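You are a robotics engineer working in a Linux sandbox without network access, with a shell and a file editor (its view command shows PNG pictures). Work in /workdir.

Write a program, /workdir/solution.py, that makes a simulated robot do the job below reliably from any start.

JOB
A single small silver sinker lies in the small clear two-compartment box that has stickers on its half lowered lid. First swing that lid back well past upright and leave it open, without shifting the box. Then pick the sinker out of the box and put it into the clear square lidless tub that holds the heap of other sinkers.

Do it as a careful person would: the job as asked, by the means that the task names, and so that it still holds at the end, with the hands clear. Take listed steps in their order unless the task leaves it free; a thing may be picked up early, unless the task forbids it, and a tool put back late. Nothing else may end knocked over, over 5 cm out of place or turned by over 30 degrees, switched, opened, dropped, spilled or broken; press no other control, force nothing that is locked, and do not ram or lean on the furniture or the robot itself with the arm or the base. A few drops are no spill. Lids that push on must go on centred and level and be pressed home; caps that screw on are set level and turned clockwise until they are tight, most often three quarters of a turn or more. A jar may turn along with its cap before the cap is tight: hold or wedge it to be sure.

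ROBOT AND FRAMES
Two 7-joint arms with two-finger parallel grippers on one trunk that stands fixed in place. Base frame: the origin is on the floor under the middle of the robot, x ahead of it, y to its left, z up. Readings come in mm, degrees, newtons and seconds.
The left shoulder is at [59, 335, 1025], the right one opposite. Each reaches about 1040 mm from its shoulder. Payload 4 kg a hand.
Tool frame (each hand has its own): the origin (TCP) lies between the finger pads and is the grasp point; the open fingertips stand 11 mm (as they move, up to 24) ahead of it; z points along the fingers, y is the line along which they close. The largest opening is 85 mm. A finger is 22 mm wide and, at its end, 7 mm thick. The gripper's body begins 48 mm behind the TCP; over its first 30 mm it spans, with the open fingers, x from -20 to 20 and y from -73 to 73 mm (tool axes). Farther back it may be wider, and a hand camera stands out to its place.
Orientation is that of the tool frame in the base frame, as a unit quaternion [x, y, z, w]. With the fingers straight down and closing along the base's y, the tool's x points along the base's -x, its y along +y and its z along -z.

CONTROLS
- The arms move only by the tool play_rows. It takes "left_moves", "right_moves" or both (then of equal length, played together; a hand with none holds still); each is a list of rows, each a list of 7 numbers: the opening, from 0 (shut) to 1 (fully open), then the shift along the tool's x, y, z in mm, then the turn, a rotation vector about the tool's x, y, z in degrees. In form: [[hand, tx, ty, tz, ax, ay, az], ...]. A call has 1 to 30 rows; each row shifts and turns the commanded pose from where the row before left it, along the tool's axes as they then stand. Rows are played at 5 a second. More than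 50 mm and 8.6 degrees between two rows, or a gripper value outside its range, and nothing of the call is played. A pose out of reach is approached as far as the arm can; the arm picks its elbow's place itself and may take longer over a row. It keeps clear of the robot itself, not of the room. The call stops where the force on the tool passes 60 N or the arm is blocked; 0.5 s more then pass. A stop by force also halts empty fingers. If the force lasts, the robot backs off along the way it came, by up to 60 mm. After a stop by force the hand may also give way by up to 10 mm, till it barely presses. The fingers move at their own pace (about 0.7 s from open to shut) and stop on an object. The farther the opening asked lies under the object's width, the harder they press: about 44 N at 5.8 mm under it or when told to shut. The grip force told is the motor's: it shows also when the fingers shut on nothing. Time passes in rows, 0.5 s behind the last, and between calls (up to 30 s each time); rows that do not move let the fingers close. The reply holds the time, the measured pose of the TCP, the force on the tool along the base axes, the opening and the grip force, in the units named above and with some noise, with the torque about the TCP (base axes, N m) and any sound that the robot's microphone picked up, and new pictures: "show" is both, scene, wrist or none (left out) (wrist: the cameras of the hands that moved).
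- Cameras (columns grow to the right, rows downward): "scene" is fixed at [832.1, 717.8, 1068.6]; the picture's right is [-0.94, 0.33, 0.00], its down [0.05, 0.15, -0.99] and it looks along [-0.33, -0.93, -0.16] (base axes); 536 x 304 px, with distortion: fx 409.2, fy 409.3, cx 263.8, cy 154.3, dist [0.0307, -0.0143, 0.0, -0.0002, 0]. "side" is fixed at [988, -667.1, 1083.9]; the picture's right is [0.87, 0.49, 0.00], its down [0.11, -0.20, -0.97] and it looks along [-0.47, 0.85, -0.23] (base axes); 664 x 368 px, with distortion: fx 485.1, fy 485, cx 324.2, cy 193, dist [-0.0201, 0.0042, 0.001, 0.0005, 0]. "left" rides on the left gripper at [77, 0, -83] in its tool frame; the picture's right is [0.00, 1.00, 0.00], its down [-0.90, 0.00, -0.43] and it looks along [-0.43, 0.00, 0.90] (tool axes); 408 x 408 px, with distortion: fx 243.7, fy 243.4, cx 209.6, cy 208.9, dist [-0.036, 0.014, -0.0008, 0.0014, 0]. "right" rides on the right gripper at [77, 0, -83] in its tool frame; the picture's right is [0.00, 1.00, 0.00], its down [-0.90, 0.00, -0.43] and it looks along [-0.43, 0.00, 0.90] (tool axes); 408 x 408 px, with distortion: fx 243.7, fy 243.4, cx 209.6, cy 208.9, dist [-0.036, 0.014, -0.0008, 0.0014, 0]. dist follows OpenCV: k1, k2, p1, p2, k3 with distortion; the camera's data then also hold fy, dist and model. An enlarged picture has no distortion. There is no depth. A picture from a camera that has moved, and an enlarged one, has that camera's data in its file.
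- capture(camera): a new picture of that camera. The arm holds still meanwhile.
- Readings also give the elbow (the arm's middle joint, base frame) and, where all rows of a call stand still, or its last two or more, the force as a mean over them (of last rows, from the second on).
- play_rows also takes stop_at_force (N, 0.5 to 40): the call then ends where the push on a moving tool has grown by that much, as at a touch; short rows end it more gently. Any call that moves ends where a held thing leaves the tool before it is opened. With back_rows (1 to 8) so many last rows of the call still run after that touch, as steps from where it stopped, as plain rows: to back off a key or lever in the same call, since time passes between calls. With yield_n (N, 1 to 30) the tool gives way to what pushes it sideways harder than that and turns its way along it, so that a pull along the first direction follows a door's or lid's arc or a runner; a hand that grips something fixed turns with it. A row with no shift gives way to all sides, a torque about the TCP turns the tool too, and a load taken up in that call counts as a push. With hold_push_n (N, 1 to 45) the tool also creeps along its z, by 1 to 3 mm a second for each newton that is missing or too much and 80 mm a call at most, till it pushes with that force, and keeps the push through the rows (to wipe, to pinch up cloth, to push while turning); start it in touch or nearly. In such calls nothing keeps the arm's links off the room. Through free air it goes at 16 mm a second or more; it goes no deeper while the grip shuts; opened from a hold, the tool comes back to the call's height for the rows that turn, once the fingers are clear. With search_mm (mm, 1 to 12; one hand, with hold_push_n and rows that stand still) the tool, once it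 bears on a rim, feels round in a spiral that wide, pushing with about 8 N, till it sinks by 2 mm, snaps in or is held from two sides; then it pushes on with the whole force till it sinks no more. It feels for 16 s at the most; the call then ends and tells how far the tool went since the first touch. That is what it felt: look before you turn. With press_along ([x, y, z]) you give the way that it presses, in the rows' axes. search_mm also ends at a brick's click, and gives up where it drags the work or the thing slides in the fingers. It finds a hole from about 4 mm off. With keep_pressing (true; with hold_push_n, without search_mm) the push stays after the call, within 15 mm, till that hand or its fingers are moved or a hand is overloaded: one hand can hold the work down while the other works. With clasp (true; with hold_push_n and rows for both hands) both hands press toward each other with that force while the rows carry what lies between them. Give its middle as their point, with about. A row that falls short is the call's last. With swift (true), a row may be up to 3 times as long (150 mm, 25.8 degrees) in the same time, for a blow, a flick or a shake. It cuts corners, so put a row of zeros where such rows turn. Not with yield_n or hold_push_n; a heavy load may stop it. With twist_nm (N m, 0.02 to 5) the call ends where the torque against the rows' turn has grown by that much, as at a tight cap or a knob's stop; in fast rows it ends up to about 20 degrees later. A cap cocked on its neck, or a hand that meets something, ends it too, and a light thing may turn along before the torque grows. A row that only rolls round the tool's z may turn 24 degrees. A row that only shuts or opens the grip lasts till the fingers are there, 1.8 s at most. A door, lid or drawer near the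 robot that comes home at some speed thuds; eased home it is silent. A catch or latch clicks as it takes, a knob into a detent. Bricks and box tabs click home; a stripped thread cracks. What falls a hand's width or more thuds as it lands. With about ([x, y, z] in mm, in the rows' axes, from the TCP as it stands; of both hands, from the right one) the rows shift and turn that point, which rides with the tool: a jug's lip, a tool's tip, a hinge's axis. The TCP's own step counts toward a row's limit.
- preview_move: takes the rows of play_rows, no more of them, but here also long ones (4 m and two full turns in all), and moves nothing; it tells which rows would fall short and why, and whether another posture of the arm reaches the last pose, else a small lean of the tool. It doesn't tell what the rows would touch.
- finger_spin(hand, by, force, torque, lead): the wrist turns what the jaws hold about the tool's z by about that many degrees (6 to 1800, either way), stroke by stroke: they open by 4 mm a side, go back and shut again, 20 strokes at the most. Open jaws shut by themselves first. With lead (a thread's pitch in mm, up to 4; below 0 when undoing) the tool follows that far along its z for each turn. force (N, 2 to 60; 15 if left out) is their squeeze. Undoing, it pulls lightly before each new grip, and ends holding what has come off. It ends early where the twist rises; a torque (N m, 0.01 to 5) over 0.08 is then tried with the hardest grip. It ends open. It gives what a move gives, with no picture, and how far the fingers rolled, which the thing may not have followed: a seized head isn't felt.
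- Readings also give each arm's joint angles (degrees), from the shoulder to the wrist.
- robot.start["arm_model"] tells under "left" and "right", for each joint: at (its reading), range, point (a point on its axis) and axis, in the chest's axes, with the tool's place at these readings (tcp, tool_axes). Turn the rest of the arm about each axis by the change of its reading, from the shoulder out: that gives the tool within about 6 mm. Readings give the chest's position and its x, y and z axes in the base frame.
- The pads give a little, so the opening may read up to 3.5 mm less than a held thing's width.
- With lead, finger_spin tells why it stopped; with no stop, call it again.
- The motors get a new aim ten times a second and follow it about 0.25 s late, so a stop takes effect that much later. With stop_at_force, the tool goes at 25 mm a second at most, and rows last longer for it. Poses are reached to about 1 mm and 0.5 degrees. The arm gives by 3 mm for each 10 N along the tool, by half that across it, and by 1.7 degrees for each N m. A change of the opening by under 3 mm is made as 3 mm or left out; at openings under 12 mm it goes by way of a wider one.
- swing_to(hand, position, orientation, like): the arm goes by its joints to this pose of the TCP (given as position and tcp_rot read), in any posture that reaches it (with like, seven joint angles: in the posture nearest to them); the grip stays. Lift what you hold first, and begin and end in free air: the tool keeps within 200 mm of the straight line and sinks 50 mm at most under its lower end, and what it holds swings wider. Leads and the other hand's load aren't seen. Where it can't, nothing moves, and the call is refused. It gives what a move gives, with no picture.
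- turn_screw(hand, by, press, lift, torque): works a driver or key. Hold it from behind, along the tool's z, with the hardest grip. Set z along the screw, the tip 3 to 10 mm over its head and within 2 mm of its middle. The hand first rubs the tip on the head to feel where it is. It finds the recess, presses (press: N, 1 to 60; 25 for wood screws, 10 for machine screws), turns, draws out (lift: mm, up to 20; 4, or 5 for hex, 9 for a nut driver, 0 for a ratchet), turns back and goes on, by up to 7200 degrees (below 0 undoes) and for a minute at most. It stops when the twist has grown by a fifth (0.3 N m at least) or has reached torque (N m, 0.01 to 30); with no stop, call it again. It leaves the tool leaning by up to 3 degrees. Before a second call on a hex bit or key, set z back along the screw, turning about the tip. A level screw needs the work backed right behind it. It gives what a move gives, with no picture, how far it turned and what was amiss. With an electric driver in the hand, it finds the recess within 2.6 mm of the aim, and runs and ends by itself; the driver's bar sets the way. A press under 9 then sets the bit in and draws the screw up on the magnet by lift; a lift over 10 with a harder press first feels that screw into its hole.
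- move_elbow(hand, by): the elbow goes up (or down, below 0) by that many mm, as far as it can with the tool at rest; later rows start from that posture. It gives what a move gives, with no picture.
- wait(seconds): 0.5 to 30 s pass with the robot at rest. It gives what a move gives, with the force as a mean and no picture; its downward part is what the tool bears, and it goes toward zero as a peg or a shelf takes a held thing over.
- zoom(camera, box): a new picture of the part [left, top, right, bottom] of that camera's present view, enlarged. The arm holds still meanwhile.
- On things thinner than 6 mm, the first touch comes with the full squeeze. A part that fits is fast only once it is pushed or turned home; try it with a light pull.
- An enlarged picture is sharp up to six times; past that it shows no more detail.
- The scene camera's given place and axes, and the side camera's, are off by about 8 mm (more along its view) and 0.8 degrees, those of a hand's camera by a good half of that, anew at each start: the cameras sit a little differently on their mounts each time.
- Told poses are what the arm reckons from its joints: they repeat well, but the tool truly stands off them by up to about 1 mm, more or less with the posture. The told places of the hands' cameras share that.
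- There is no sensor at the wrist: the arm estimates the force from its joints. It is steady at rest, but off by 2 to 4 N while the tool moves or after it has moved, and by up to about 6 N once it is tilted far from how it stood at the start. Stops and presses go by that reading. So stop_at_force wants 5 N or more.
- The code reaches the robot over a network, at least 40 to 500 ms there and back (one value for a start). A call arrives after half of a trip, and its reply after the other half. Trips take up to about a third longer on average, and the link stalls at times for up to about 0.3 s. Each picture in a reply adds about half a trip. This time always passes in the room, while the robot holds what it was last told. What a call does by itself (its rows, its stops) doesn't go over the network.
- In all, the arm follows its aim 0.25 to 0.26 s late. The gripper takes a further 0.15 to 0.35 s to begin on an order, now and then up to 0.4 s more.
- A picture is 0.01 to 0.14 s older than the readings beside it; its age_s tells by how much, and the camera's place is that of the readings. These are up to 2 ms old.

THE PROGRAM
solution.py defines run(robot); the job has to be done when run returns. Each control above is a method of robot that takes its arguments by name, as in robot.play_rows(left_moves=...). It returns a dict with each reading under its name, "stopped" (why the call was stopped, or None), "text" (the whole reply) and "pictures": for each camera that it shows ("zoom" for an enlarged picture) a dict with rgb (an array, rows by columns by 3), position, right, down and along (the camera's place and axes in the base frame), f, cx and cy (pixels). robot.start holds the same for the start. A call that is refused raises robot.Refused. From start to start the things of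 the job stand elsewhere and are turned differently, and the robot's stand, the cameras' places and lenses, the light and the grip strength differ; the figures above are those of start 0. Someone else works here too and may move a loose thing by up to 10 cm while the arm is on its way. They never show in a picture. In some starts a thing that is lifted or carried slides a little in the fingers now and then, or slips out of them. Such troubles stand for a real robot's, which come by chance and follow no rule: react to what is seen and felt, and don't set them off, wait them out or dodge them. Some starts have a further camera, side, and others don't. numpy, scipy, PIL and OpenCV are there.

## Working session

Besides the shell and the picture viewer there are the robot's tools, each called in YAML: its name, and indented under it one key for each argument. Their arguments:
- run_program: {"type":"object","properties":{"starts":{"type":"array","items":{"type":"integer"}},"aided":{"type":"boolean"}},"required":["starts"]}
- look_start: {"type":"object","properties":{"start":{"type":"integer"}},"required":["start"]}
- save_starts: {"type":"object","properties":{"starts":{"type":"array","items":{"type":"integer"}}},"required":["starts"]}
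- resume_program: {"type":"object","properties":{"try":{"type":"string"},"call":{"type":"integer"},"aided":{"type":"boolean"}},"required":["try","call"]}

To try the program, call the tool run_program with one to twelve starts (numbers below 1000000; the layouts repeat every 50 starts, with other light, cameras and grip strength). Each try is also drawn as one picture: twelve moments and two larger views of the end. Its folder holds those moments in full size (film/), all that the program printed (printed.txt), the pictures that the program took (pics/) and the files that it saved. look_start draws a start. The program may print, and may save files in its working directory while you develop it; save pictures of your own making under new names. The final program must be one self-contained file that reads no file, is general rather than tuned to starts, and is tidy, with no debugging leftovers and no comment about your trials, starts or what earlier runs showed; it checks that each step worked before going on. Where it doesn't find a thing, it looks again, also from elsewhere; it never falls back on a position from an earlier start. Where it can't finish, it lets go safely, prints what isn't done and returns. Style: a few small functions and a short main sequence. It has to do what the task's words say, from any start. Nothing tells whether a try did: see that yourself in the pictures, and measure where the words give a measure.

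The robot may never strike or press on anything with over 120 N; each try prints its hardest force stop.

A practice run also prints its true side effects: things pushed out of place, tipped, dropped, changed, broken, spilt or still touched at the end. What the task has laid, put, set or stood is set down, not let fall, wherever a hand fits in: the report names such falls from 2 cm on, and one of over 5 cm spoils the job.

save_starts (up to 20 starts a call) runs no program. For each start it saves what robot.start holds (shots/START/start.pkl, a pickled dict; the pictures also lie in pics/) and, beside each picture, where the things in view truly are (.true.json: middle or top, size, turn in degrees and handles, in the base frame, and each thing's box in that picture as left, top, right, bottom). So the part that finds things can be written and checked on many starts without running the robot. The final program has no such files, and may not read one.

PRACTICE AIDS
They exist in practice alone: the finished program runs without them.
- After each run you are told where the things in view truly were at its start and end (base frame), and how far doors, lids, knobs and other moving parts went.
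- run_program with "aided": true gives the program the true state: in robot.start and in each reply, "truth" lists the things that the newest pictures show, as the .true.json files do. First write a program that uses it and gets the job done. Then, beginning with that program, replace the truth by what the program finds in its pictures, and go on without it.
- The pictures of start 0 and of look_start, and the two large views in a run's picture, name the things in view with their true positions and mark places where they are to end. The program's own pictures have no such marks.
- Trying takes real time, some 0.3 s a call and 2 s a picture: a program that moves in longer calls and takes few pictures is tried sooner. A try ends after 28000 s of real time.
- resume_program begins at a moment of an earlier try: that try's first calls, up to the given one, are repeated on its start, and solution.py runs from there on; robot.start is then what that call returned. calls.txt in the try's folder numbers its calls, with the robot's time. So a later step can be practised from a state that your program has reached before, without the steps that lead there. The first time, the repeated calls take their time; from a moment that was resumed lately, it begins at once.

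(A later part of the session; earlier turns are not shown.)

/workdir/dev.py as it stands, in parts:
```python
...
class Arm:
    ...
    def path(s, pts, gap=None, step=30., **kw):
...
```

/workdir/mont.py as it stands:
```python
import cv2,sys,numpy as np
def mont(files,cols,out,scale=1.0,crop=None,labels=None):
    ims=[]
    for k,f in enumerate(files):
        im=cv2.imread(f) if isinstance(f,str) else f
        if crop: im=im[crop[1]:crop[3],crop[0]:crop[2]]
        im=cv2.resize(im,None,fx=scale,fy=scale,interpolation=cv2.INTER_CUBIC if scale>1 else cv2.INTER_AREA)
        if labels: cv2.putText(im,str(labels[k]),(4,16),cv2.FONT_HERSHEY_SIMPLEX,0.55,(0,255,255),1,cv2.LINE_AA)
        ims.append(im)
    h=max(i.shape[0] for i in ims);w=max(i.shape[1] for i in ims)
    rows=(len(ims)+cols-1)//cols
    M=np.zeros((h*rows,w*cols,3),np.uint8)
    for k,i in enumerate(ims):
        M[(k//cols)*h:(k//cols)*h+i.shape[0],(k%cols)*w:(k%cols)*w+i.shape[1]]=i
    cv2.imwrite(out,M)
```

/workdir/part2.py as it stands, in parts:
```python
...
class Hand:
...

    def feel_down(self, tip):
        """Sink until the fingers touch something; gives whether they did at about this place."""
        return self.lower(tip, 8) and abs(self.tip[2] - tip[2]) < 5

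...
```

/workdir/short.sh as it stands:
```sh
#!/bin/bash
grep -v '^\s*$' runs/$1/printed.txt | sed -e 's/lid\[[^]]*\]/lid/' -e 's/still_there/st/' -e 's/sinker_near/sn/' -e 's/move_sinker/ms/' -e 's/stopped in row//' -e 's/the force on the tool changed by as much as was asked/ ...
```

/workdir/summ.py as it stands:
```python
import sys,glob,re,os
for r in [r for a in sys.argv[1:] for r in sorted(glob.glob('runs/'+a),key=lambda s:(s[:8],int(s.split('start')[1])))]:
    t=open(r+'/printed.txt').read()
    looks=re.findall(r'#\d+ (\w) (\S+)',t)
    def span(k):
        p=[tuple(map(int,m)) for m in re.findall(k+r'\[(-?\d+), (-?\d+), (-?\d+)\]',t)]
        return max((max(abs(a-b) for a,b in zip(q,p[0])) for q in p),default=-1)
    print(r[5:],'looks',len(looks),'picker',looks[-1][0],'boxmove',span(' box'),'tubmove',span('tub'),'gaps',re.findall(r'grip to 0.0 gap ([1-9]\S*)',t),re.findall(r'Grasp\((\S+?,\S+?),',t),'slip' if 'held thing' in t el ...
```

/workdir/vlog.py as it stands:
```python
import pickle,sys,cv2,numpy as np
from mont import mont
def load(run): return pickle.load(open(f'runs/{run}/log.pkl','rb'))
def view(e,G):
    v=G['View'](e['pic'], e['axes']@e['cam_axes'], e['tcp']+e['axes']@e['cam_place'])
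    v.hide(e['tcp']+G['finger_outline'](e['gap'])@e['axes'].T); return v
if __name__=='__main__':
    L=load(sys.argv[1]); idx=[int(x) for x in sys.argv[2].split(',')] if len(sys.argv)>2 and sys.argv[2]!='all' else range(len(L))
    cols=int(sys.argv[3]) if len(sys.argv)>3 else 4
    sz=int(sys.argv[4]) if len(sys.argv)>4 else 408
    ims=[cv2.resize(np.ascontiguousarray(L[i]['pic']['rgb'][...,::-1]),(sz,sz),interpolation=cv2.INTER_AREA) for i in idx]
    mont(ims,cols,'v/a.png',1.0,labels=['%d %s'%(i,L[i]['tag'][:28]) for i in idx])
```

run_program:
  starts: [22,32,31,33,24,27,77,113]
  aided: true

```text
start 22: the program ran to its end; ended at 122 s after 67 calls; force stops 0; side effects: none; picture: runs/011_start22/film.png
truly, at the start (base frame, mm): labelled sorting box lid middle [767.0, 120.0, 826.0], turned to 44.9 degrees (shut 0.0, open 182.0); spare sinker middle [750.0, 87.0, 767.0], turned -90.0 degrees; sinker tub middle [658.0, -78.0, 778.0], turned -33.0 degrees; sinker middle [618.0, -101.0, 767.0], turned -107.0 degrees; sinker middle [615.0, -83.0, 767.0], turned -108.0 degrees; sinker middle [626.0, -86.0, 767.0], turned 35.0 degrees; sinker middle [632.0, -97.0, 767.0], turned -4.0 degrees; sinker middle [623.0, -69.0, 767.0], turned 149.0 degrees; sinker middle [641.0, -117.0, 767.0], turned 119.0 degrees; sinker middle [644.0, -106.0, 767.0], turned 142.0 degrees; sinker middle [649.0, -127.0, 767.0], turned 50.0 degrees; sinker middle [628.0, -61.0, 767.0], turned 156.0 degrees; sinker middle [623.0, -51.0, 767.0], turned -156.0 degrees; sinker middle [640.0, -85.0, 767.0], turned 89.0 degrees; sinker middle [639.0, -67.0, 767.0], turned -91.0 degrees; sinker middle [636.0, -50.0, 767.0], turned -72.0 degrees
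truly, at the end (base frame, mm): labelled sorting box lid middle [841.0, 121.0, 803.0], turned to 157.5 degrees (shut 0.0, open 182.0); spare sinker middle [668.0, -78.0, 767.0], turned -59.0 degrees; sinker tub middle [658.0, -78.0, 778.0], turned -33.0 degrees; sinker middle [629.0, -119.0, 767.0], turned -4.0 degrees; sinker middle [649.0, -127.0, 767.0], turned 50.0 degrees; sinker middle [627.0, -109.0, 767.0], turned -159.0 degrees; sinker middle [618.0, -101.0, 767.0], turned -107.0 degrees; sinker middle [662.0, -121.0, 767.0], turned -50.0 degrees; sinker middle [644.0, -106.0, 767.0], turned 142.0 degrees; sinker middle [632.0, -97.0, 767.0], turned -4.0 degrees; sinker middle [615.0, -83.0, 767.0], turned -108.0 degrees; sinker middle [626.0, -86.0, 767.0], turned 35.0 degrees; sinker middle [657.0, -103.0, 767.0], turned -36.0 degrees; sinker middle [671.0, -113.0, 767.0], turned 128.0 degrees; sinker middle [640.0, -85.0, 767.0], turned 89.0 degrees; sinker middle [623.0, -69.0, 767.0], turned 149.0 degrees
truly, parts that move: labelled sorting box lid turns from 0 (shut) to 182 (open) degrees: 44.9 at the start, 44.9 to 157.5 on the way, 157.5 at the end; pliers handle turns from 0 (shut) to 28 (open) degrees: 0 at the start, 0 to 0 on the way, 0 at the end

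start 32: the program ran to its end; ended at 140 s after 68 calls; force stops 0; side effects: none; picture: runs/011_start32/film.png
truly, at the start (base frame, mm): labelled sorting box lid middle [767.0, 120.0, 826.0], turned to 44.9 degrees (shut 0.0, open 182.0); spare sinker middle [750.0, 87.0, 767.0], turned -90.0 degrees; sinker tub middle [714.0, -53.0, 778.0], turned -124.0 degrees; sinker middle [671.0, -56.0, 767.0], turned -141.0 degrees; sinker middle [679.0, -66.0, 767.0], turned 37.0 degrees; sinker middle [666.0, -42.0, 767.0], turned -42.0 degrees; sinker middle [695.0, -78.0, 767.0], turned -142.0 degrees; sinker middle [692.0, -66.0, 767.0], turned 45.0 degrees; sinker middle [676.0, -35.0, 767.0], turned 28.0 degrees; sinker middle [689.0, -51.0, 767.0], turned -127.0 degrees; sinker middle [674.0, -23.0, 767.0], turned -95.0 degrees; sinker middle [687.0, -38.0, 767.0], turned 50.0 degrees; sinker middle [708.0, -77.0, 767.0], turned 42.0 degrees; sinker middle [701.0, -55.0, 767.0], turned -33.0 degrees; sinker middle [684.0, -22.0, 767.0], turned 110.0 degrees; sinker middle [718.0, -80.0, 767.0], turned 69.0 degrees
truly, at the end (base frame, mm): labelled sorting box lid middle [840.0, 121.0, 804.0], turned to 156.2 degrees (shut 0.0, open 182.0); spare sinker middle [722.0, -52.0, 767.0], turned 20.0 degrees; sinker tub middle [714.0, -53.0, 778.0], turned -124.0 degrees; sinker middle [679.0, -66.0, 767.0], turned 37.0 degrees; sinker middle [695.0, -78.0, 767.0], turned -142.0 degrees; sinker middle [671.0, -56.0, 767.0], turned -141.0 degrees; sinker middle [692.0, -66.0, 767.0], turned 45.0 degrees; labelled sorting box middle [750.0, 120.0, 775.0], turned -89.0 degrees
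truly, parts that move: labelled sorting box lid turns from 0 (shut) to 182 (open) degrees: 44.9 at the start, 44.8 to 156.2 on the way, 156.2 at the end

start 31: the program ran to its end; ended at 128 s after 67 calls; force stops 0; side effects: none; picture: runs/011_start31/film.png
truly, at the start (base frame, mm): labelled sorting box lid middle [717.0, 70.0, 826.0], turned to 44.9 degrees (shut 0.0, open 182.0); spare sinker middle [700.0, 37.0, 767.0], turned -90.0 degrees; sinker tub middle [668.0, -129.0, 778.0], turned -166.0 degrees; sinker middle [638.0, -135.0, 767.0], turned 176.0 degrees; sinker middle [648.0, -143.0, 767.0], turned 0.0 degrees; sinker middle [653.0, -152.0, 767.0], turned 27.0 degrees; sinker middle [633.0, -115.0, 767.0], turned -5.0 degrees; sinker middle [643.0, -124.0, 767.0], turned 3.0 degrees; sinker middle [659.0, -159.0, 767.0], turned 47.0 degrees; sinker middle [634.0, -102.0, 767.0], turned 177.0 degrees; sinker middle [674.0, -174.0, 767.0], turned -177.0 degrees; sinker middle [673.0, -162.0, 767.0], turned -16.0 degrees; sinker middle [651.0, -111.0, 767.0], turned -169.0 degrees; sinker middle [657.0, -122.0, 767.0], turned -75.0 degrees; sinker middle [669.0, -140.0, 767.0], turned 179.0 degrees; sinker middle [639.0, -89.0, 767.0], turned -84.0 degrees
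truly, at the end (base frame, mm): labelled sorting box lid middle [790.0, 70.0, 803.0], turned to 157.0 degrees (shut 0.0, open 182.0); spare sinker middle [680.0, -135.0, 767.0], turned -83.0 degrees; sinker tub middle [668.0, -129.0, 778.0], turned -166.0 degrees; sinker middle [653.0, -152.0, 767.0], turned 27.0 degrees; sinker middle [659.0, -159.0, 767.0], turned 47.0 degrees; sinker middle [674.0, -174.0, 767.0], turned -177.0 degrees; sinker middle [638.0, -135.0, 767.0], turned 176.0 degrees; sinker middle [648.0, -143.0, 767.0], turned 0.0 degrees; sinker middle [673.0, -162.0, 767.0], turned -16.0 degrees; sinker middle [686.0, -169.0, 767.0], turned -96.0 degrees; sinker middle [643.0, -124.0, 767.0], turned 3.0 degrees; sinker middle [633.0, -115.0, 767.0], turned -5.0 degrees; sinker middle [668.0, -143.0, 767.0], turned 177.0 degrees; sinker middle [676.0, -148.0, 767.0], turned 31.0 degrees; sinker middle [697.0, -169.0, 767.0], turned -127.0 degrees; sinker middle [685.0, -152.0, 767.0], turned -154.0 degrees
truly, parts that move: labelled sorting box lid turns from 0 (shut) to 182 (open) degrees: 44.9 at the start, 44.9 to 157 on the way, 157 at the end

start 33: the program ran to its end; ended at 94 s after 43 calls; force stops 0; side effects: none; picture: runs/011_start33/film.png
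truly, at the start (base frame, mm): labelled sorting box lid middle [717.0, 20.0, 826.0], turned to 44.9 degrees (shut 0.0, open 182.0); spare sinker middle [700.0, -13.0, 767.0], turned -90.0 degrees; sinker tub middle [588.0, -255.0, 778.0], turned 0.0 degrees; sinker middle [544.0, -232.0, 767.0], turned -112.0 degrees; sinker middle [544.0, -252.0, 767.0], turned -123.0 degrees; sinker middle [555.0, -221.0, 767.0], turned -127.0 degrees; sinker middle [555.0, -243.0, 767.0], turned -39.0 degrees; sinker middle [553.0, -257.0, 767.0], turned -171.0 degrees; sinker middle [563.0, -230.0, 767.0], turned -104.0 degrees; sinker middle [554.0, -266.0, 767.0], turned -178.0 degrees; sinker middle [569.0, -210.0, 767.0], turned 39.0 degrees; sinker middle [554.0, -282.0, 767.0], turned -76.0 degrees; sinker middle [566.0, -256.0, 767.0], turned -58.0 degrees; sinker middle [577.0, -229.0, 767.0], turned 12.0 degrees; sinker middle [575.0, -246.0, 767.0], turned -98.0 degrees; sinker middle [581.0, -212.0, 767.0], turned 70.0 degrees
truly, at the end (base frame, mm): labelled sorting box lid middle [790.0, 15.0, 805.0], turned to 154.7 degrees (shut 0.0, open 182.0); spare sinker middle [662.0, -13.0, 767.0], turned -92.0 degrees; sinker tub middle [588.0, -255.0, 778.0], turned 0.0 degrees; sinker middle [554.0, -282.0, 767.0], turned -76.0 degrees; sinker middle [566.0, -296.0, 767.0], turned -74.0 degrees; sinker middle [554.0, -266.0, 767.0], turned -178.0 degrees; sinker middle [565.0, -279.0, 767.0], turned 67.0 degrees; sinker middle [544.0, -252.0, 767.0], turned -123.0 degrees; sinker middle [553.0, -257.0, 767.0], turned -171.0 degrees; sinker middle [579.0, -297.0, 767.0], turned -126.0 degrees; sinker middle [576.0, -285.0, 767.0], turned 29.0 degrees; sinker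 middle [586.0, -305.0, 767.0], turned 29.0 degrees; sinker middle [576.0, -271.0, 767.0], turned 121.0 degrees; sinker middle [566.0, -256.0, 767.0], turned -58.0 degrees; sinker middle [555.0, -243.0, 767.0], turned -39.0 degrees; sinker middle [544.0, -232.0, 767.0], turned -112.0 degrees
truly, parts that move: labelled sorting box lid turns from 0 (shut) to 182 (open) degrees: 44.9 at the start, 44.8 to 154.7 on the way, 154.7 at the end

start 24: the program ran to its end; ended at 130 s after 68 calls; force stops 0; side effects: none; picture: runs/011_start24/film.png
truly, at the start (base frame, mm): labelled sorting box lid middle [767.0, 70.0, 826.0], turned to 44.9 degrees (shut 0.0, open 182.0); sinker tub middle [734.0, -236.0, 778.0], turned -52.0 degrees; labelled sorting box middle [749.0, 70.0, 775.0], turned -90.0 degrees
truly, at the end (base frame, mm): labelled sorting box lid middle [839.0, 69.0, 804.0], turned to 156.0 degrees (shut 0.0, open 182.0); spare sinker middle [740.0, -234.0, 767.0], turned 130.0 degrees; sinker tub middle [734.0, -236.0, 778.0], turned -52.0 degrees; sinker middle [693.0, -266.0, 767.0], turned -23.0 degrees; sinker middle [689.0, -244.0, 767.0], turned -126.0 degrees; sinker middle [695.0, -255.0, 767.0], turned -178.0 degrees; sinker middle [705.0, -267.0, 767.0], turned 100.0 degrees; sinker middle [709.0, -279.0, 767.0], turned 30.0 degrees; sinker middle [692.0, -226.0, 767.0], turned -127.0 degrees; sinker middle [703.0, -246.0, 767.0], turned -23.0 degrees; sinker middle [701.0, -233.0, 767.0], turned 16.0 degrees; sinker middle [711.0, -258.0, 767.0], turned 123.0 degrees; sinker middle [724.0, -278.0, 767.0], turned -69.0 degrees; sinker middle [704.0, -216.0, 767.0], turned 130.0 degrees; sinker middle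 [714.0, -236.0, 767.0], turned 70.0 degrees; sinker middle [725.0, -259.0, 767.0], turned -55.0 degrees
truly, parts that move: labelled sorting box lid turns from 0 (shut) to 182 (open) degrees: 44.9 at the start, 44.9 to 156 on the way, 156 at the end

start 27: the program ran to its end; ended at 123 s after 67 calls; force stops 0; side effects: none; picture: runs/011_start27/film.png
truly, at the start (base frame, mm): labelled sorting box lid middle [767.0, 70.0, 826.0], turned to 44.9 degrees (shut 0.0, open 182.0); spare sinker middle [750.0, 37.0, 767.0], turned -90.0 degrees; sinker tub middle [647.0, -261.0, 778.0], turned -106.0 degrees; sinker middle [599.0, -245.0, 767.0], turned -77.0 degrees; sinker middle [609.0, -241.0, 767.0], turned 128.0 degrees; sinker middle [605.0, -256.0, 767.0], turned 46.0 degrees; sinker middle [614.0, -229.0, 767.0], turned 180.0 degrees; sinker middle [607.0, -277.0, 767.0], turned -123.0 degrees; sinker middle [616.0, -255.0, 767.0], turned 68.0 degrees; sinker middle [621.0, -242.0, 767.0], turned -77.0 degrees; sinker middle [630.0, -233.0, 767.0], turned -38.0 degrees; sinker middle [623.0, -267.0, 767.0], turned -109.0 degrees; sinker middle [617.0, -284.0, 767.0], turned 55.0 degrees; sinker middle [635.0, -245.0, 767.0], turned 16.0 degrees; sinker middle [645.0, -225.0, 767.0], turned 76.0 degrees; sinker middle [635.0, -267.0, 767.0], turned -14.0 degrees
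truly, at the end (base frame, mm): labelled sorting box lid middle [841.0, 69.0, 803.0], turned to 156.8 degrees (shut 0.0, open 182.0); spare sinker middle [651.0, -263.0, 767.0], turned -149.0 degrees; sinker tub middle [647.0, -261.0, 778.0], turned -106.0 degrees; sinker middle [598.0, -266.0, 767.0], turned -24.0 degrees; sinker middle [607.0, -277.0, 767.0], turned -123.0 degrees; sinker middle [617.0, -284.0, 767.0], turned 55.0 degrees; sinker middle [605.0, -256.0, 767.0], turned 46.0 degrees; sinker middle [599.0, -245.0, 767.0], turned -77.0 degrees; sinker middle [616.0, -255.0, 767.0], turned 68.0 degrees; sinker middle [623.0, -267.0, 767.0], turned -109.0 degrees; sinker middle [609.0, -241.0, 767.0], turned 128.0 degrees; sinker middle [630.0, -280.0, 767.0], turned 63.0 degrees; sinker middle [637.0, -290.0, 767.0], turned -124.0 degrees; sinker middle [621.0, -242.0, 767.0], turned -77.0 degrees; sinker middle [614.0, -229.0, 767.0], turned 180.0 degrees; sinker middle [635.0, -267.0, 767.0], turned -14.0 degrees
truly, parts that move: labelled sorting box lid turns from 0 (shut) to 182 (open) degrees: 44.9 at the start, 44.9 to 156.8 on the way, 156.8 at the end; pliers handle turns from 0 (shut) to 28 (open) degrees: 0 at the start, 0 to 0 on the way, 0 at the end

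start 77: the program ran to its end; ended at 144 s after 81 calls; force stops 0; side effects: none; picture: runs/011_start77/film.png
truly, at the start (base frame, mm): labelled sorting box lid middle [767.0, 70.0, 826.0], turned to 44.9 degrees (shut 0.0, open 182.0); sinker tub middle [647.0, -261.0, 778.0], turned -106.0 degrees; sinker middle [599.0, -245.0, 767.0], turned -77.0 degrees; sinker middle [614.0, -229.0, 767.0], turned 180.0 degrees; sinker middle [609.0, -241.0, 767.0], turned 128.0 degrees; sinker middle [605.0, -256.0, 767.0], turned 46.0 degrees; sinker middle [598.0, -266.0, 767.0], turned -24.0 degrees; sinker middle [630.0, -221.0, 767.0], turned 179.0 degrees; sinker middle [621.0, -242.0, 767.0], turned -77.0 degrees; sinker middle [630.0, -233.0, 767.0], turned -38.0 degrees; sinker middle [616.0, -255.0, 767.0], turned 68.0 degrees; sinker middle [607.0, -277.0, 767.0], turned -123.0 degrees; sinker middle [635.0, -245.0, 767.0], turned 16.0 degrees; sinker middle [645.0, -225.0, 767.0], turned 76.0 degrees; sinker middle [623.0, -267.0, 767.0], turned -109.0 degrees; sinker middle [654.0, -227.0, 767.0], turned 83.0 degrees
truly, at the end (base frame, mm): labelled sorting box lid middle [840.0, 70.0, 803.0], turned to 156.7 degrees (shut 0.0, open 182.0); spare sinker middle [650.0, -264.0, 767.0], turned -135.0 degrees; sinker tub middle [647.0, -261.0, 778.0], turned -106.0 degrees; sinker middle [598.0, -266.0, 767.0], turned -24.0 degrees; sinker middle [607.0, -277.0, 767.0], turned -123.0 degrees; sinker middle [617.0, -284.0, 767.0], turned 55.0 degrees; sinker middle [605.0, -256.0, 767.0], turned 46.0 degrees; sinker middle [599.0, -245.0, 767.0], turned -77.0 degrees; sinker middle [616.0, -255.0, 767.0], turned 68.0 degrees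; sinker middle [623.0, -267.0, 767.0], turned -109.0 degrees; sinker middle [609.0, -241.0, 767.0], turned 128.0 degrees; sinker middle [630.0, -280.0, 767.0], turned 63.0 degrees; sinker middle [637.0, -290.0, 767.0], turned -124.0 degrees; sinker middle [621.0, -242.0, 767.0], turned -77.0 degrees; sinker middle [614.0, -229.0, 767.0], turned 180.0 degrees; sinker middle [635.0, -267.0, 767.0], turned -14.0 degrees
truly, parts that move: labelled sorting box lid turns from 0 (shut) to 182 (open) degrees: 44.9 at the start, 44.9 to 156.7 on the way, 156.7 at the end; pliers handle turns from 0 (shut) to 28 (open) degrees: 0 at the start, 0 to 0 on the way, 0 at the end

start 113: the program ran to its end; ended at 133 s after 67 calls; force stops 0; side effects: none; picture: runs/011_start113/film.png
truly, at the start (base frame, mm): labelled sorting box lid middle [767.0, 70.0, 826.0], turned to 44.9 degrees (shut 0.0, open 182.0); spare sinker middle [750.0, 37.0, 767.0], turned -90.0 degrees; sinker tub middle [693.0, -263.0, 778.0], turned 177.0 degrees; sinker middle [662.0, -259.0, 767.0], turned 159.0 degrees; sinker middle [664.0, -239.0, 767.0], turned -22.0 degrees; sinker middle [670.0, -271.0, 767.0], turned -18.0 degrees; sinker middle [671.0, -251.0, 767.0], turned -15.0 degrees; sinker middle [669.0, -228.0, 767.0], turned 160.0 degrees; sinker middle [672.0, -281.0, 767.0], turned 10.0 degrees; sinker middle [676.0, -289.0, 767.0], turned 30.0 degrees; sinker middle [677.0, -216.0, 767.0], turned -101.0 degrees; sinker middle [682.0, -241.0, 767.0], turned 173.0 degrees; sinker middle [685.0, -253.0, 767.0], turned -92.0 degrees; sinker middle [685.0, -308.0, 767.0], turned 166.0 degrees; sinker middle [690.0, -274.0, 767.0], turned 162.0 degrees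; sinker middle [688.0, -296.0, 767.0], turned -33.0 degrees
truly, at the end (base frame, mm): labelled sorting box lid middle [839.0, 69.0, 804.0], turned to 155.9 degrees (shut 0.0, open 182.0); spare sinker middle [694.0, -270.0, 767.0], turned -179.0 degrees; sinker tub middle [693.0, -263.0, 778.0], turned 177.0 degrees; sinker middle [662.0, -259.0, 767.0], turned 159.0 degrees; sinker middle [672.0, -281.0, 767.0], turned 10.0 degrees; sinker middle [670.0, -271.0, 767.0], turned -18.0 degrees; sinker middle [676.0, -289.0, 767.0], turned 30.0 degrees; sinker middle [664.0, -239.0, 767.0], turned -22.0 degrees; sinker middle [685.0, -308.0, 767.0], turned 166.0 degrees; sinker middle [671.0, -251.0, 767.0], turned -15.0 degrees; sinker middle [688.0, -296.0, 767.0], turned -33.0 degrees; sinker middle [669.0, -228.0, 767.0], turned 160.0 degrees; sinker middle [689.0, -277.0, 767.0], turned 167.0 degrees; sinker middle [698.0, -307.0, 767.0], turned -113.0 degrees; sinker middle [685.0, -253.0, 767.0], turned -92.0 degrees; sinker middle [695.0, -284.0, 767.0], turned 14.0 degrees
truly, parts that move: labelled sorting box lid turns from 0 (shut) to 182 (open) degrees: 44.9 at the start, 44.9 to 155.9 on the way, 155.9 at the end
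```

```bash
cd /workdir && python summ.py '011*'; ./short.sh 011_start33 | tail -n +9; ./short.sh 011_start77 | sed -n '20,48p'; grep -h joints runs/011_start{22,32,24}/printed.txt; for r in runs/011*; do echo ${r:9} $(grep -E 'ease_off|grip to 0.0 gap [1-9]' -B1 $r/printed.txt | sed 's/ \+/ /g; s/feel_down//'); done
```

```text
011_start22 looks 14 picker l boxmove 1 tubmove 0 gaps ['7.6'] ['-80,8']  ['Done']
011_start24 looks 14 picker r boxmove 1 tubmove 0 gaps ['7.3'] ['80,21']  ['Done']
011_start27 looks 14 picker r boxmove 2 tubmove 0 gaps ['7.5'] ['80,21']  ['Done']
011_start31 looks 14 picker r boxmove 1 tubmove 0 gaps ['7.5'] ['80,8']  ['Done']
011_start32 looks 14 picker l boxmove 1 tubmove 0 gaps ['7.2'] ['-80,8']  ['Done']
011_start33 looks 9 picker r boxmove 3 tubmove 0 gaps [] []  ['Not done: there is no room to grip the sinker where it lies']
011_start77 looks 18 picker r boxmove 2 tubmove 0 gaps ['7.5'] ['80,22']  ['Done']
011_start113 looks 14 picker r boxmove 1 tubmove 0 gaps ['7.6'] ['80,22']  ['Done']
      grip to 0.0 gap 0.0 edge [ 531.1 -180.3 1023.9]
  #2 r find<hold_box<open_lid t=32.5 edge [630.2 -13.3 894.2] az 29 tilt 25 gap 0.0 | lid/44.9 sinker[700, -13, 767]/-90.0 tub[588, -255, 778]/0.0 box[699, 20, 775]/-90.0
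      sight box wi (0.57, [699.5  21.6 761.7   0.3  45. ])
  #3 r st<hold_box<open_lid t=37.3 edge [645.1 -32.3 883.4] az 61 tilt 45 gap 0.0 | lid/44.9 sinker[700, -13, 767]/-90.0 tub[588, -255, 778]/0.0 box[699, 20, 775]/-90.0
      judge (0.66, 0.72, [698.6  20.4 761.3   0.8  45. ])
  #4 r st<hold_box<open_lid t=40.2 edge [654.8 -15.1 803.1] az 60 tilt 45 gap 0.0 | lid/44.9 sinker[700, -13, 767]/-90.0 tub[588, -255, 778]/0.0 box[699, 20, 775]/-90.0
      judge (0.65, 0.65, [699.8  19.6 760.9   1.4  45. ])
      stop:  15 (right hand): touch; the 44.3
      feel_down True off [ 1.1  0.5 -1.5] at [656.2 -14.7 789.8]
      grip to 0.0 gap 0.0 edge [ 468.8  335.8 1020.7]
  #5 l st<swing_lid<open_lid t=68.6 edge [578.9  91.7 913.9] az -19 tilt 35 gap 0.0 | lid/154.7 sinker[664, -13, 767]/-92.0 tub[588, -255, 778]/0.0 box[702, 19, 775]/-92.0
      judge (0.80, 0.71, [701.2  18.9 760.1  -1.8 159. ])
  #6 r find<ms<run t=78.8 edge [ 512.5 -260.1  894.8] az 9 tilt 25 gap 0.0 | lid/154.7 sinker[662, -13, 767]/-92.0 tub[588, -255, 778]/0.0
      sight tub of (0.47, [ 587.3 -253.4  762.2    0.2    0. ])
  #7 r find<ms<run t=83.7 edge [634.8 -16.2 895.2] az 29 tilt 25 gap 0.0 | lid/154.7 sinker[662, -13, 767]/-92.0 tub[588, -255, 778]/0.0 box[701, 18, 775]/-92.0
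      sight opened (0.71, [700.8  19.4 761.7  -1.9 162. ])
  #8 r sn<find_sinker<ms t=87.5 edge [629.1 -16.1 888.8] az 29 tilt 25 gap 0.0 | lid/154.7 sinker[662, -13, 767]/-92.0 tub[588, -255, 778]/0.0 box[701, 18, 775]/-92.0
      sinker_spots ((0.46, [662.3 -12.1 764.7  90.    0. ]))
Not done: there is no room to grip the sinker where it lies
joints left [-153.   -58.  -176.3   79.2  -24.   -51.8 -144.4] [-86.3  -4.1 -76.6 121.6 146.9  43.2  14.1]
joints right [-168.1  -55.6 -175.6   82.  -102.9   33.7    2.3] [-32.   22.  -76.  120.4  21.3  92.  137.9]
      judge (0.81, 0.74, [750.8  69.6 760.7  -0.9 159. ])
  #6 r find<ms<run t=76.2 edge [ 572.1 -272.7  889.1] az 7 tilt 25 gap 0.0 | lid/156.6 sinker[750, 37, 767]/-90.0 tub[647, -261, 778]/-106.0
      sight tub of (0.35, [ 649.8 -261.9  756.8   74.2    0. ])
  #7 r find<ms<run t=78.9 edge [ 575.4 -272.5  886.1] az 7 tilt 25 gap 0.0 | lid/156.6 sinker[750, 37, 767]/-90.0 tub[647, -261, 778]/-106.0
      sight tub of (0.37, [ 649.6 -261.8  756.9   74.     0. ])
  #8 r find<ms<run t=81.6 edge [ 574.5 -271.8  886.1] az 7 tilt 25 gap 0.0 | lid/156.6 sinker[750, 37, 767]/-90.0 tub[647, -261, 778]/-106.0
      sight tub of (0.30, [ 649.5 -261.6  757.1   74.     0. ])
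  #9 r find<ms<run t=85.1 edge [ 544.5 -276.4 1028.6] az 7 tilt 25 gap 0.0 | lid/156.6 sinker[750, 37, 767]/-90.0 tub[647, -261, 778]/-106.0
      sight tub of (0.59, [ 646.8 -261.4  761.3   74.2    0. ])
  #10 r find<ms<run t=89.0 edge [ 572.8 -271.6  890.1] az 7 tilt 25 gap 0.0 | lid/156.6 sinker[750, 37, 767]/-90.0 tub[647, -261, 778]/-106.0
      sight tub of (0.50, [ 646.1 -261.4  761.3   74.5    0. ])
  #11 r find<ms<run t=94.0 edge [686.3  30.8 889.3] az 30 tilt 25 gap 0.0 | lid/156.6 sinker[750, 37, 767]/-90.0 tub[647, -261, 778]/-106.0 box[750, 70, 775]/-90.0
      sight opened (0.74, [750.2  69.2 761.4  -0.1 162. ])
  #12 r sn<find_sinker<ms t=97.6 edge [682.5  27.9 882.3] az 30 tilt 25 gap 0.0 | lid/156.6 sinker[750, 37, 767]/-90.0 tub[647, -261, 778]/-106.0 box[750, 70, 775]/-90.0
      sinker_spots ((0.55, [750.2  37.2 764.4  90.    0. ]))
      plan_grasp Grasp(80,22,17.3,[1.5 8.3 4.1])
      grip to 17.3 gap 16.8 edge [682.5  27.9 882.4]
  #13 r sn<pick t=103.3 edge [750.6  35.9 812.6] az 80 tilt 22 gap 16.8 | lid/156.6 sinker[750, 37, 767]/-90.0 tub[647, -261, 778]/-106.0 box[750, 70, 775]/-90.0
      sinker_spots ((0.63, [750.7  36.7 764.4  90.    0. ]))
  #14 r sn<pick t=107.2 edge [750.1  35.2 772.5] az 80 tilt 22 gap 16.8 | lid/156.6 sinker[750, 37, 767]/-90.0 tub[647, -261, 778]/-106.0 box[750, 70, 775]/-90.0
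      sinker_spots ((0.75, [750.7  36.7 764.4  90.    0. ]))
      stop:  12 (right hand): touch; the 110.5
      feel_down True off [ 0.5  0.5 -1.2] at [750.9  35.6 763.1]
      ease_off [750.3  35.7 763.9]
      grip to 0.0 gap 7.5 edge [750.4  35.6 764. ]
      pick True
  #15 r st<deliver<ms t=123.4 edge [ 646.9 -261.7  805.6] az 7 tilt 20 gap 7.5 | lid/156.7 sinker[650, -262, 808]/-177.0 tub[647, -261, 778]/-106.0
      judge (0.36, 0.63, [ 647.5 -261.6  760.1   74.2    0. ])
  #16 r st<deliver<ms t=127.1 edge [ 647.6 -261.5  771.8] az 7 tilt 20 gap 7.5 | lid/156.7 sinker[650, -261, 774]/-176.0 tub[647, -261, 778]/-106.0
joints left [-175.4  -77.8 -160.3   19.3  -96.2   34.2    2.7] [-93.2 -20.3 -70.4 112.6 -23.   92.  124.9]
joints right [-139.5  -71.7 -153.3   45.8  -60.2    6.5    3.2] [ -6.4  18.1 -42.6 112.6  12.3  81.8 143.4]
joints left [-175.4  -79.1 -159.8   20.9  -95.7   34.2    2.2] [-93.1 -20.2 -66.6 112.6 -22.8  93.4 124.8]
joints right [-138.1  -72.1 -148.    45.8  -56.9    8.7    3.7] [ -3.2  31.9 -40.9 112.4  20.5  78.6 142.8]
joints left [-150.1  -61.9 -143.3   70.8 -119.4   21.     3.3] [-89.7  -4.6 -79.  115.5 -11.2  48.5 106.4]
joints right [-164.2  -78.  -175.6   19.7  -98.4   34.3    2.9] [-34.3  20.2 -74.8 112.4  19.3  90.5 140.6]
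start113 True off [ 1.4 0. -1.4] at [751.1 34.6 763.3] ease_off [750.4 34.3 763.6] grip to 0.0 gap 7.6 edge [750.2 34.4 764. ]
start22 True off [ 0.2 -0.4 -1.2] at [749.9 93.7 762.8] ease_off [749.9 93.8 763.9] grip to 0.0 gap 7.6 edge [749.9 93.8 763.7]
start24 True off [0.4 0.1 0. ] at [749.4 33.4 764.1] ease_off [749.2 33.2 764.5] grip to 0.0 gap 7.3 edge [749.2 32.8 764.4]
start27 True off [ 0. 0.5 -1.1] at [749.5 34.2 762.1] ease_off [749.2 33.1 762.7] grip to 0.0 gap 7.5 edge [749.2 33. 762.7]
start31 True off [-0.1 0.5 -1.8] at [698.5 32.2 763.1] ease_off [698.4 31.6 764. ] grip to 0.0 gap 7.5 edge [698.3 31.8 763.9]
start32 True off [ 0.2 0.5 -0.5] at [749.4 95.6 764.6] ease_off [749.4 95.8 765.4] grip to 0.0 gap 7.2 edge [749.3 95.6 765.4]
start33
start77 True off [ 0.5 0.5 -1.2] at [750.9 35.6 763.1] ease_off [750.3 35.7 763.9] grip to 0.0 gap 7.5 edge [750.4 35.6 764. ]
```

```bash
cd /workdir && ls runs/011_start33/film | tr '\n' ' '; sed -n '14,30p' runs/011_start33/calls.txt | tr '\n' ';'; python - <<'EOF'
import sys; sys.path.insert(0,'.')
from vlog import *
import glob
L=load('011_start33')
ims=[np.ascontiguousarray(L[i]['pic']['rgb'][...,::-1]) for i in (4,5,7,8)]
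fs=sorted(glob.glob('runs/011_start33/film/*'))
for f in fs[4:8]:
    im=cv2.imread(f); print(im.shape); h,w=im.shape[:2]; ims.append(cv2.resize(im[h//2-h//3:h//2+h//3,w//2-h//3:w//2+h//3],(408,408)))
mont(ims,4,'v/a.png',labels=[4,5,7,8]+[f.split('/')[-1] for f in fs[4:8]])
EOF
```

```text
00_0s.png 01_8s.png 02_27s.png 03_32s.png 04_39s.png 05_44s.png 06_63s.png 07_69s.png 08_74s.png 09_79s.png 10_94s.png 11_94s.png 14 37.5 s capture;15 39.0 s play_rows;16 40.2 s wait;17 40.4 s capture;18 44.3 s play_rows;19 45.3 s play_rows;20 47.4 s play_rows;21 51.8 s play_rows;22 53.3 s play_rows;23 62.8 s play_rows;24 63.7 s play_rows;25 65.0 s play_rows;26 67.3 s play_rows;27 68.6 s wait;28 68.8 s capture;29 71.1 s play_rows;30 73.8 s play_rows;(400, 640, 3)
(400, 640, 3)
(400, 640, 3)
(400, 640, 3)
```

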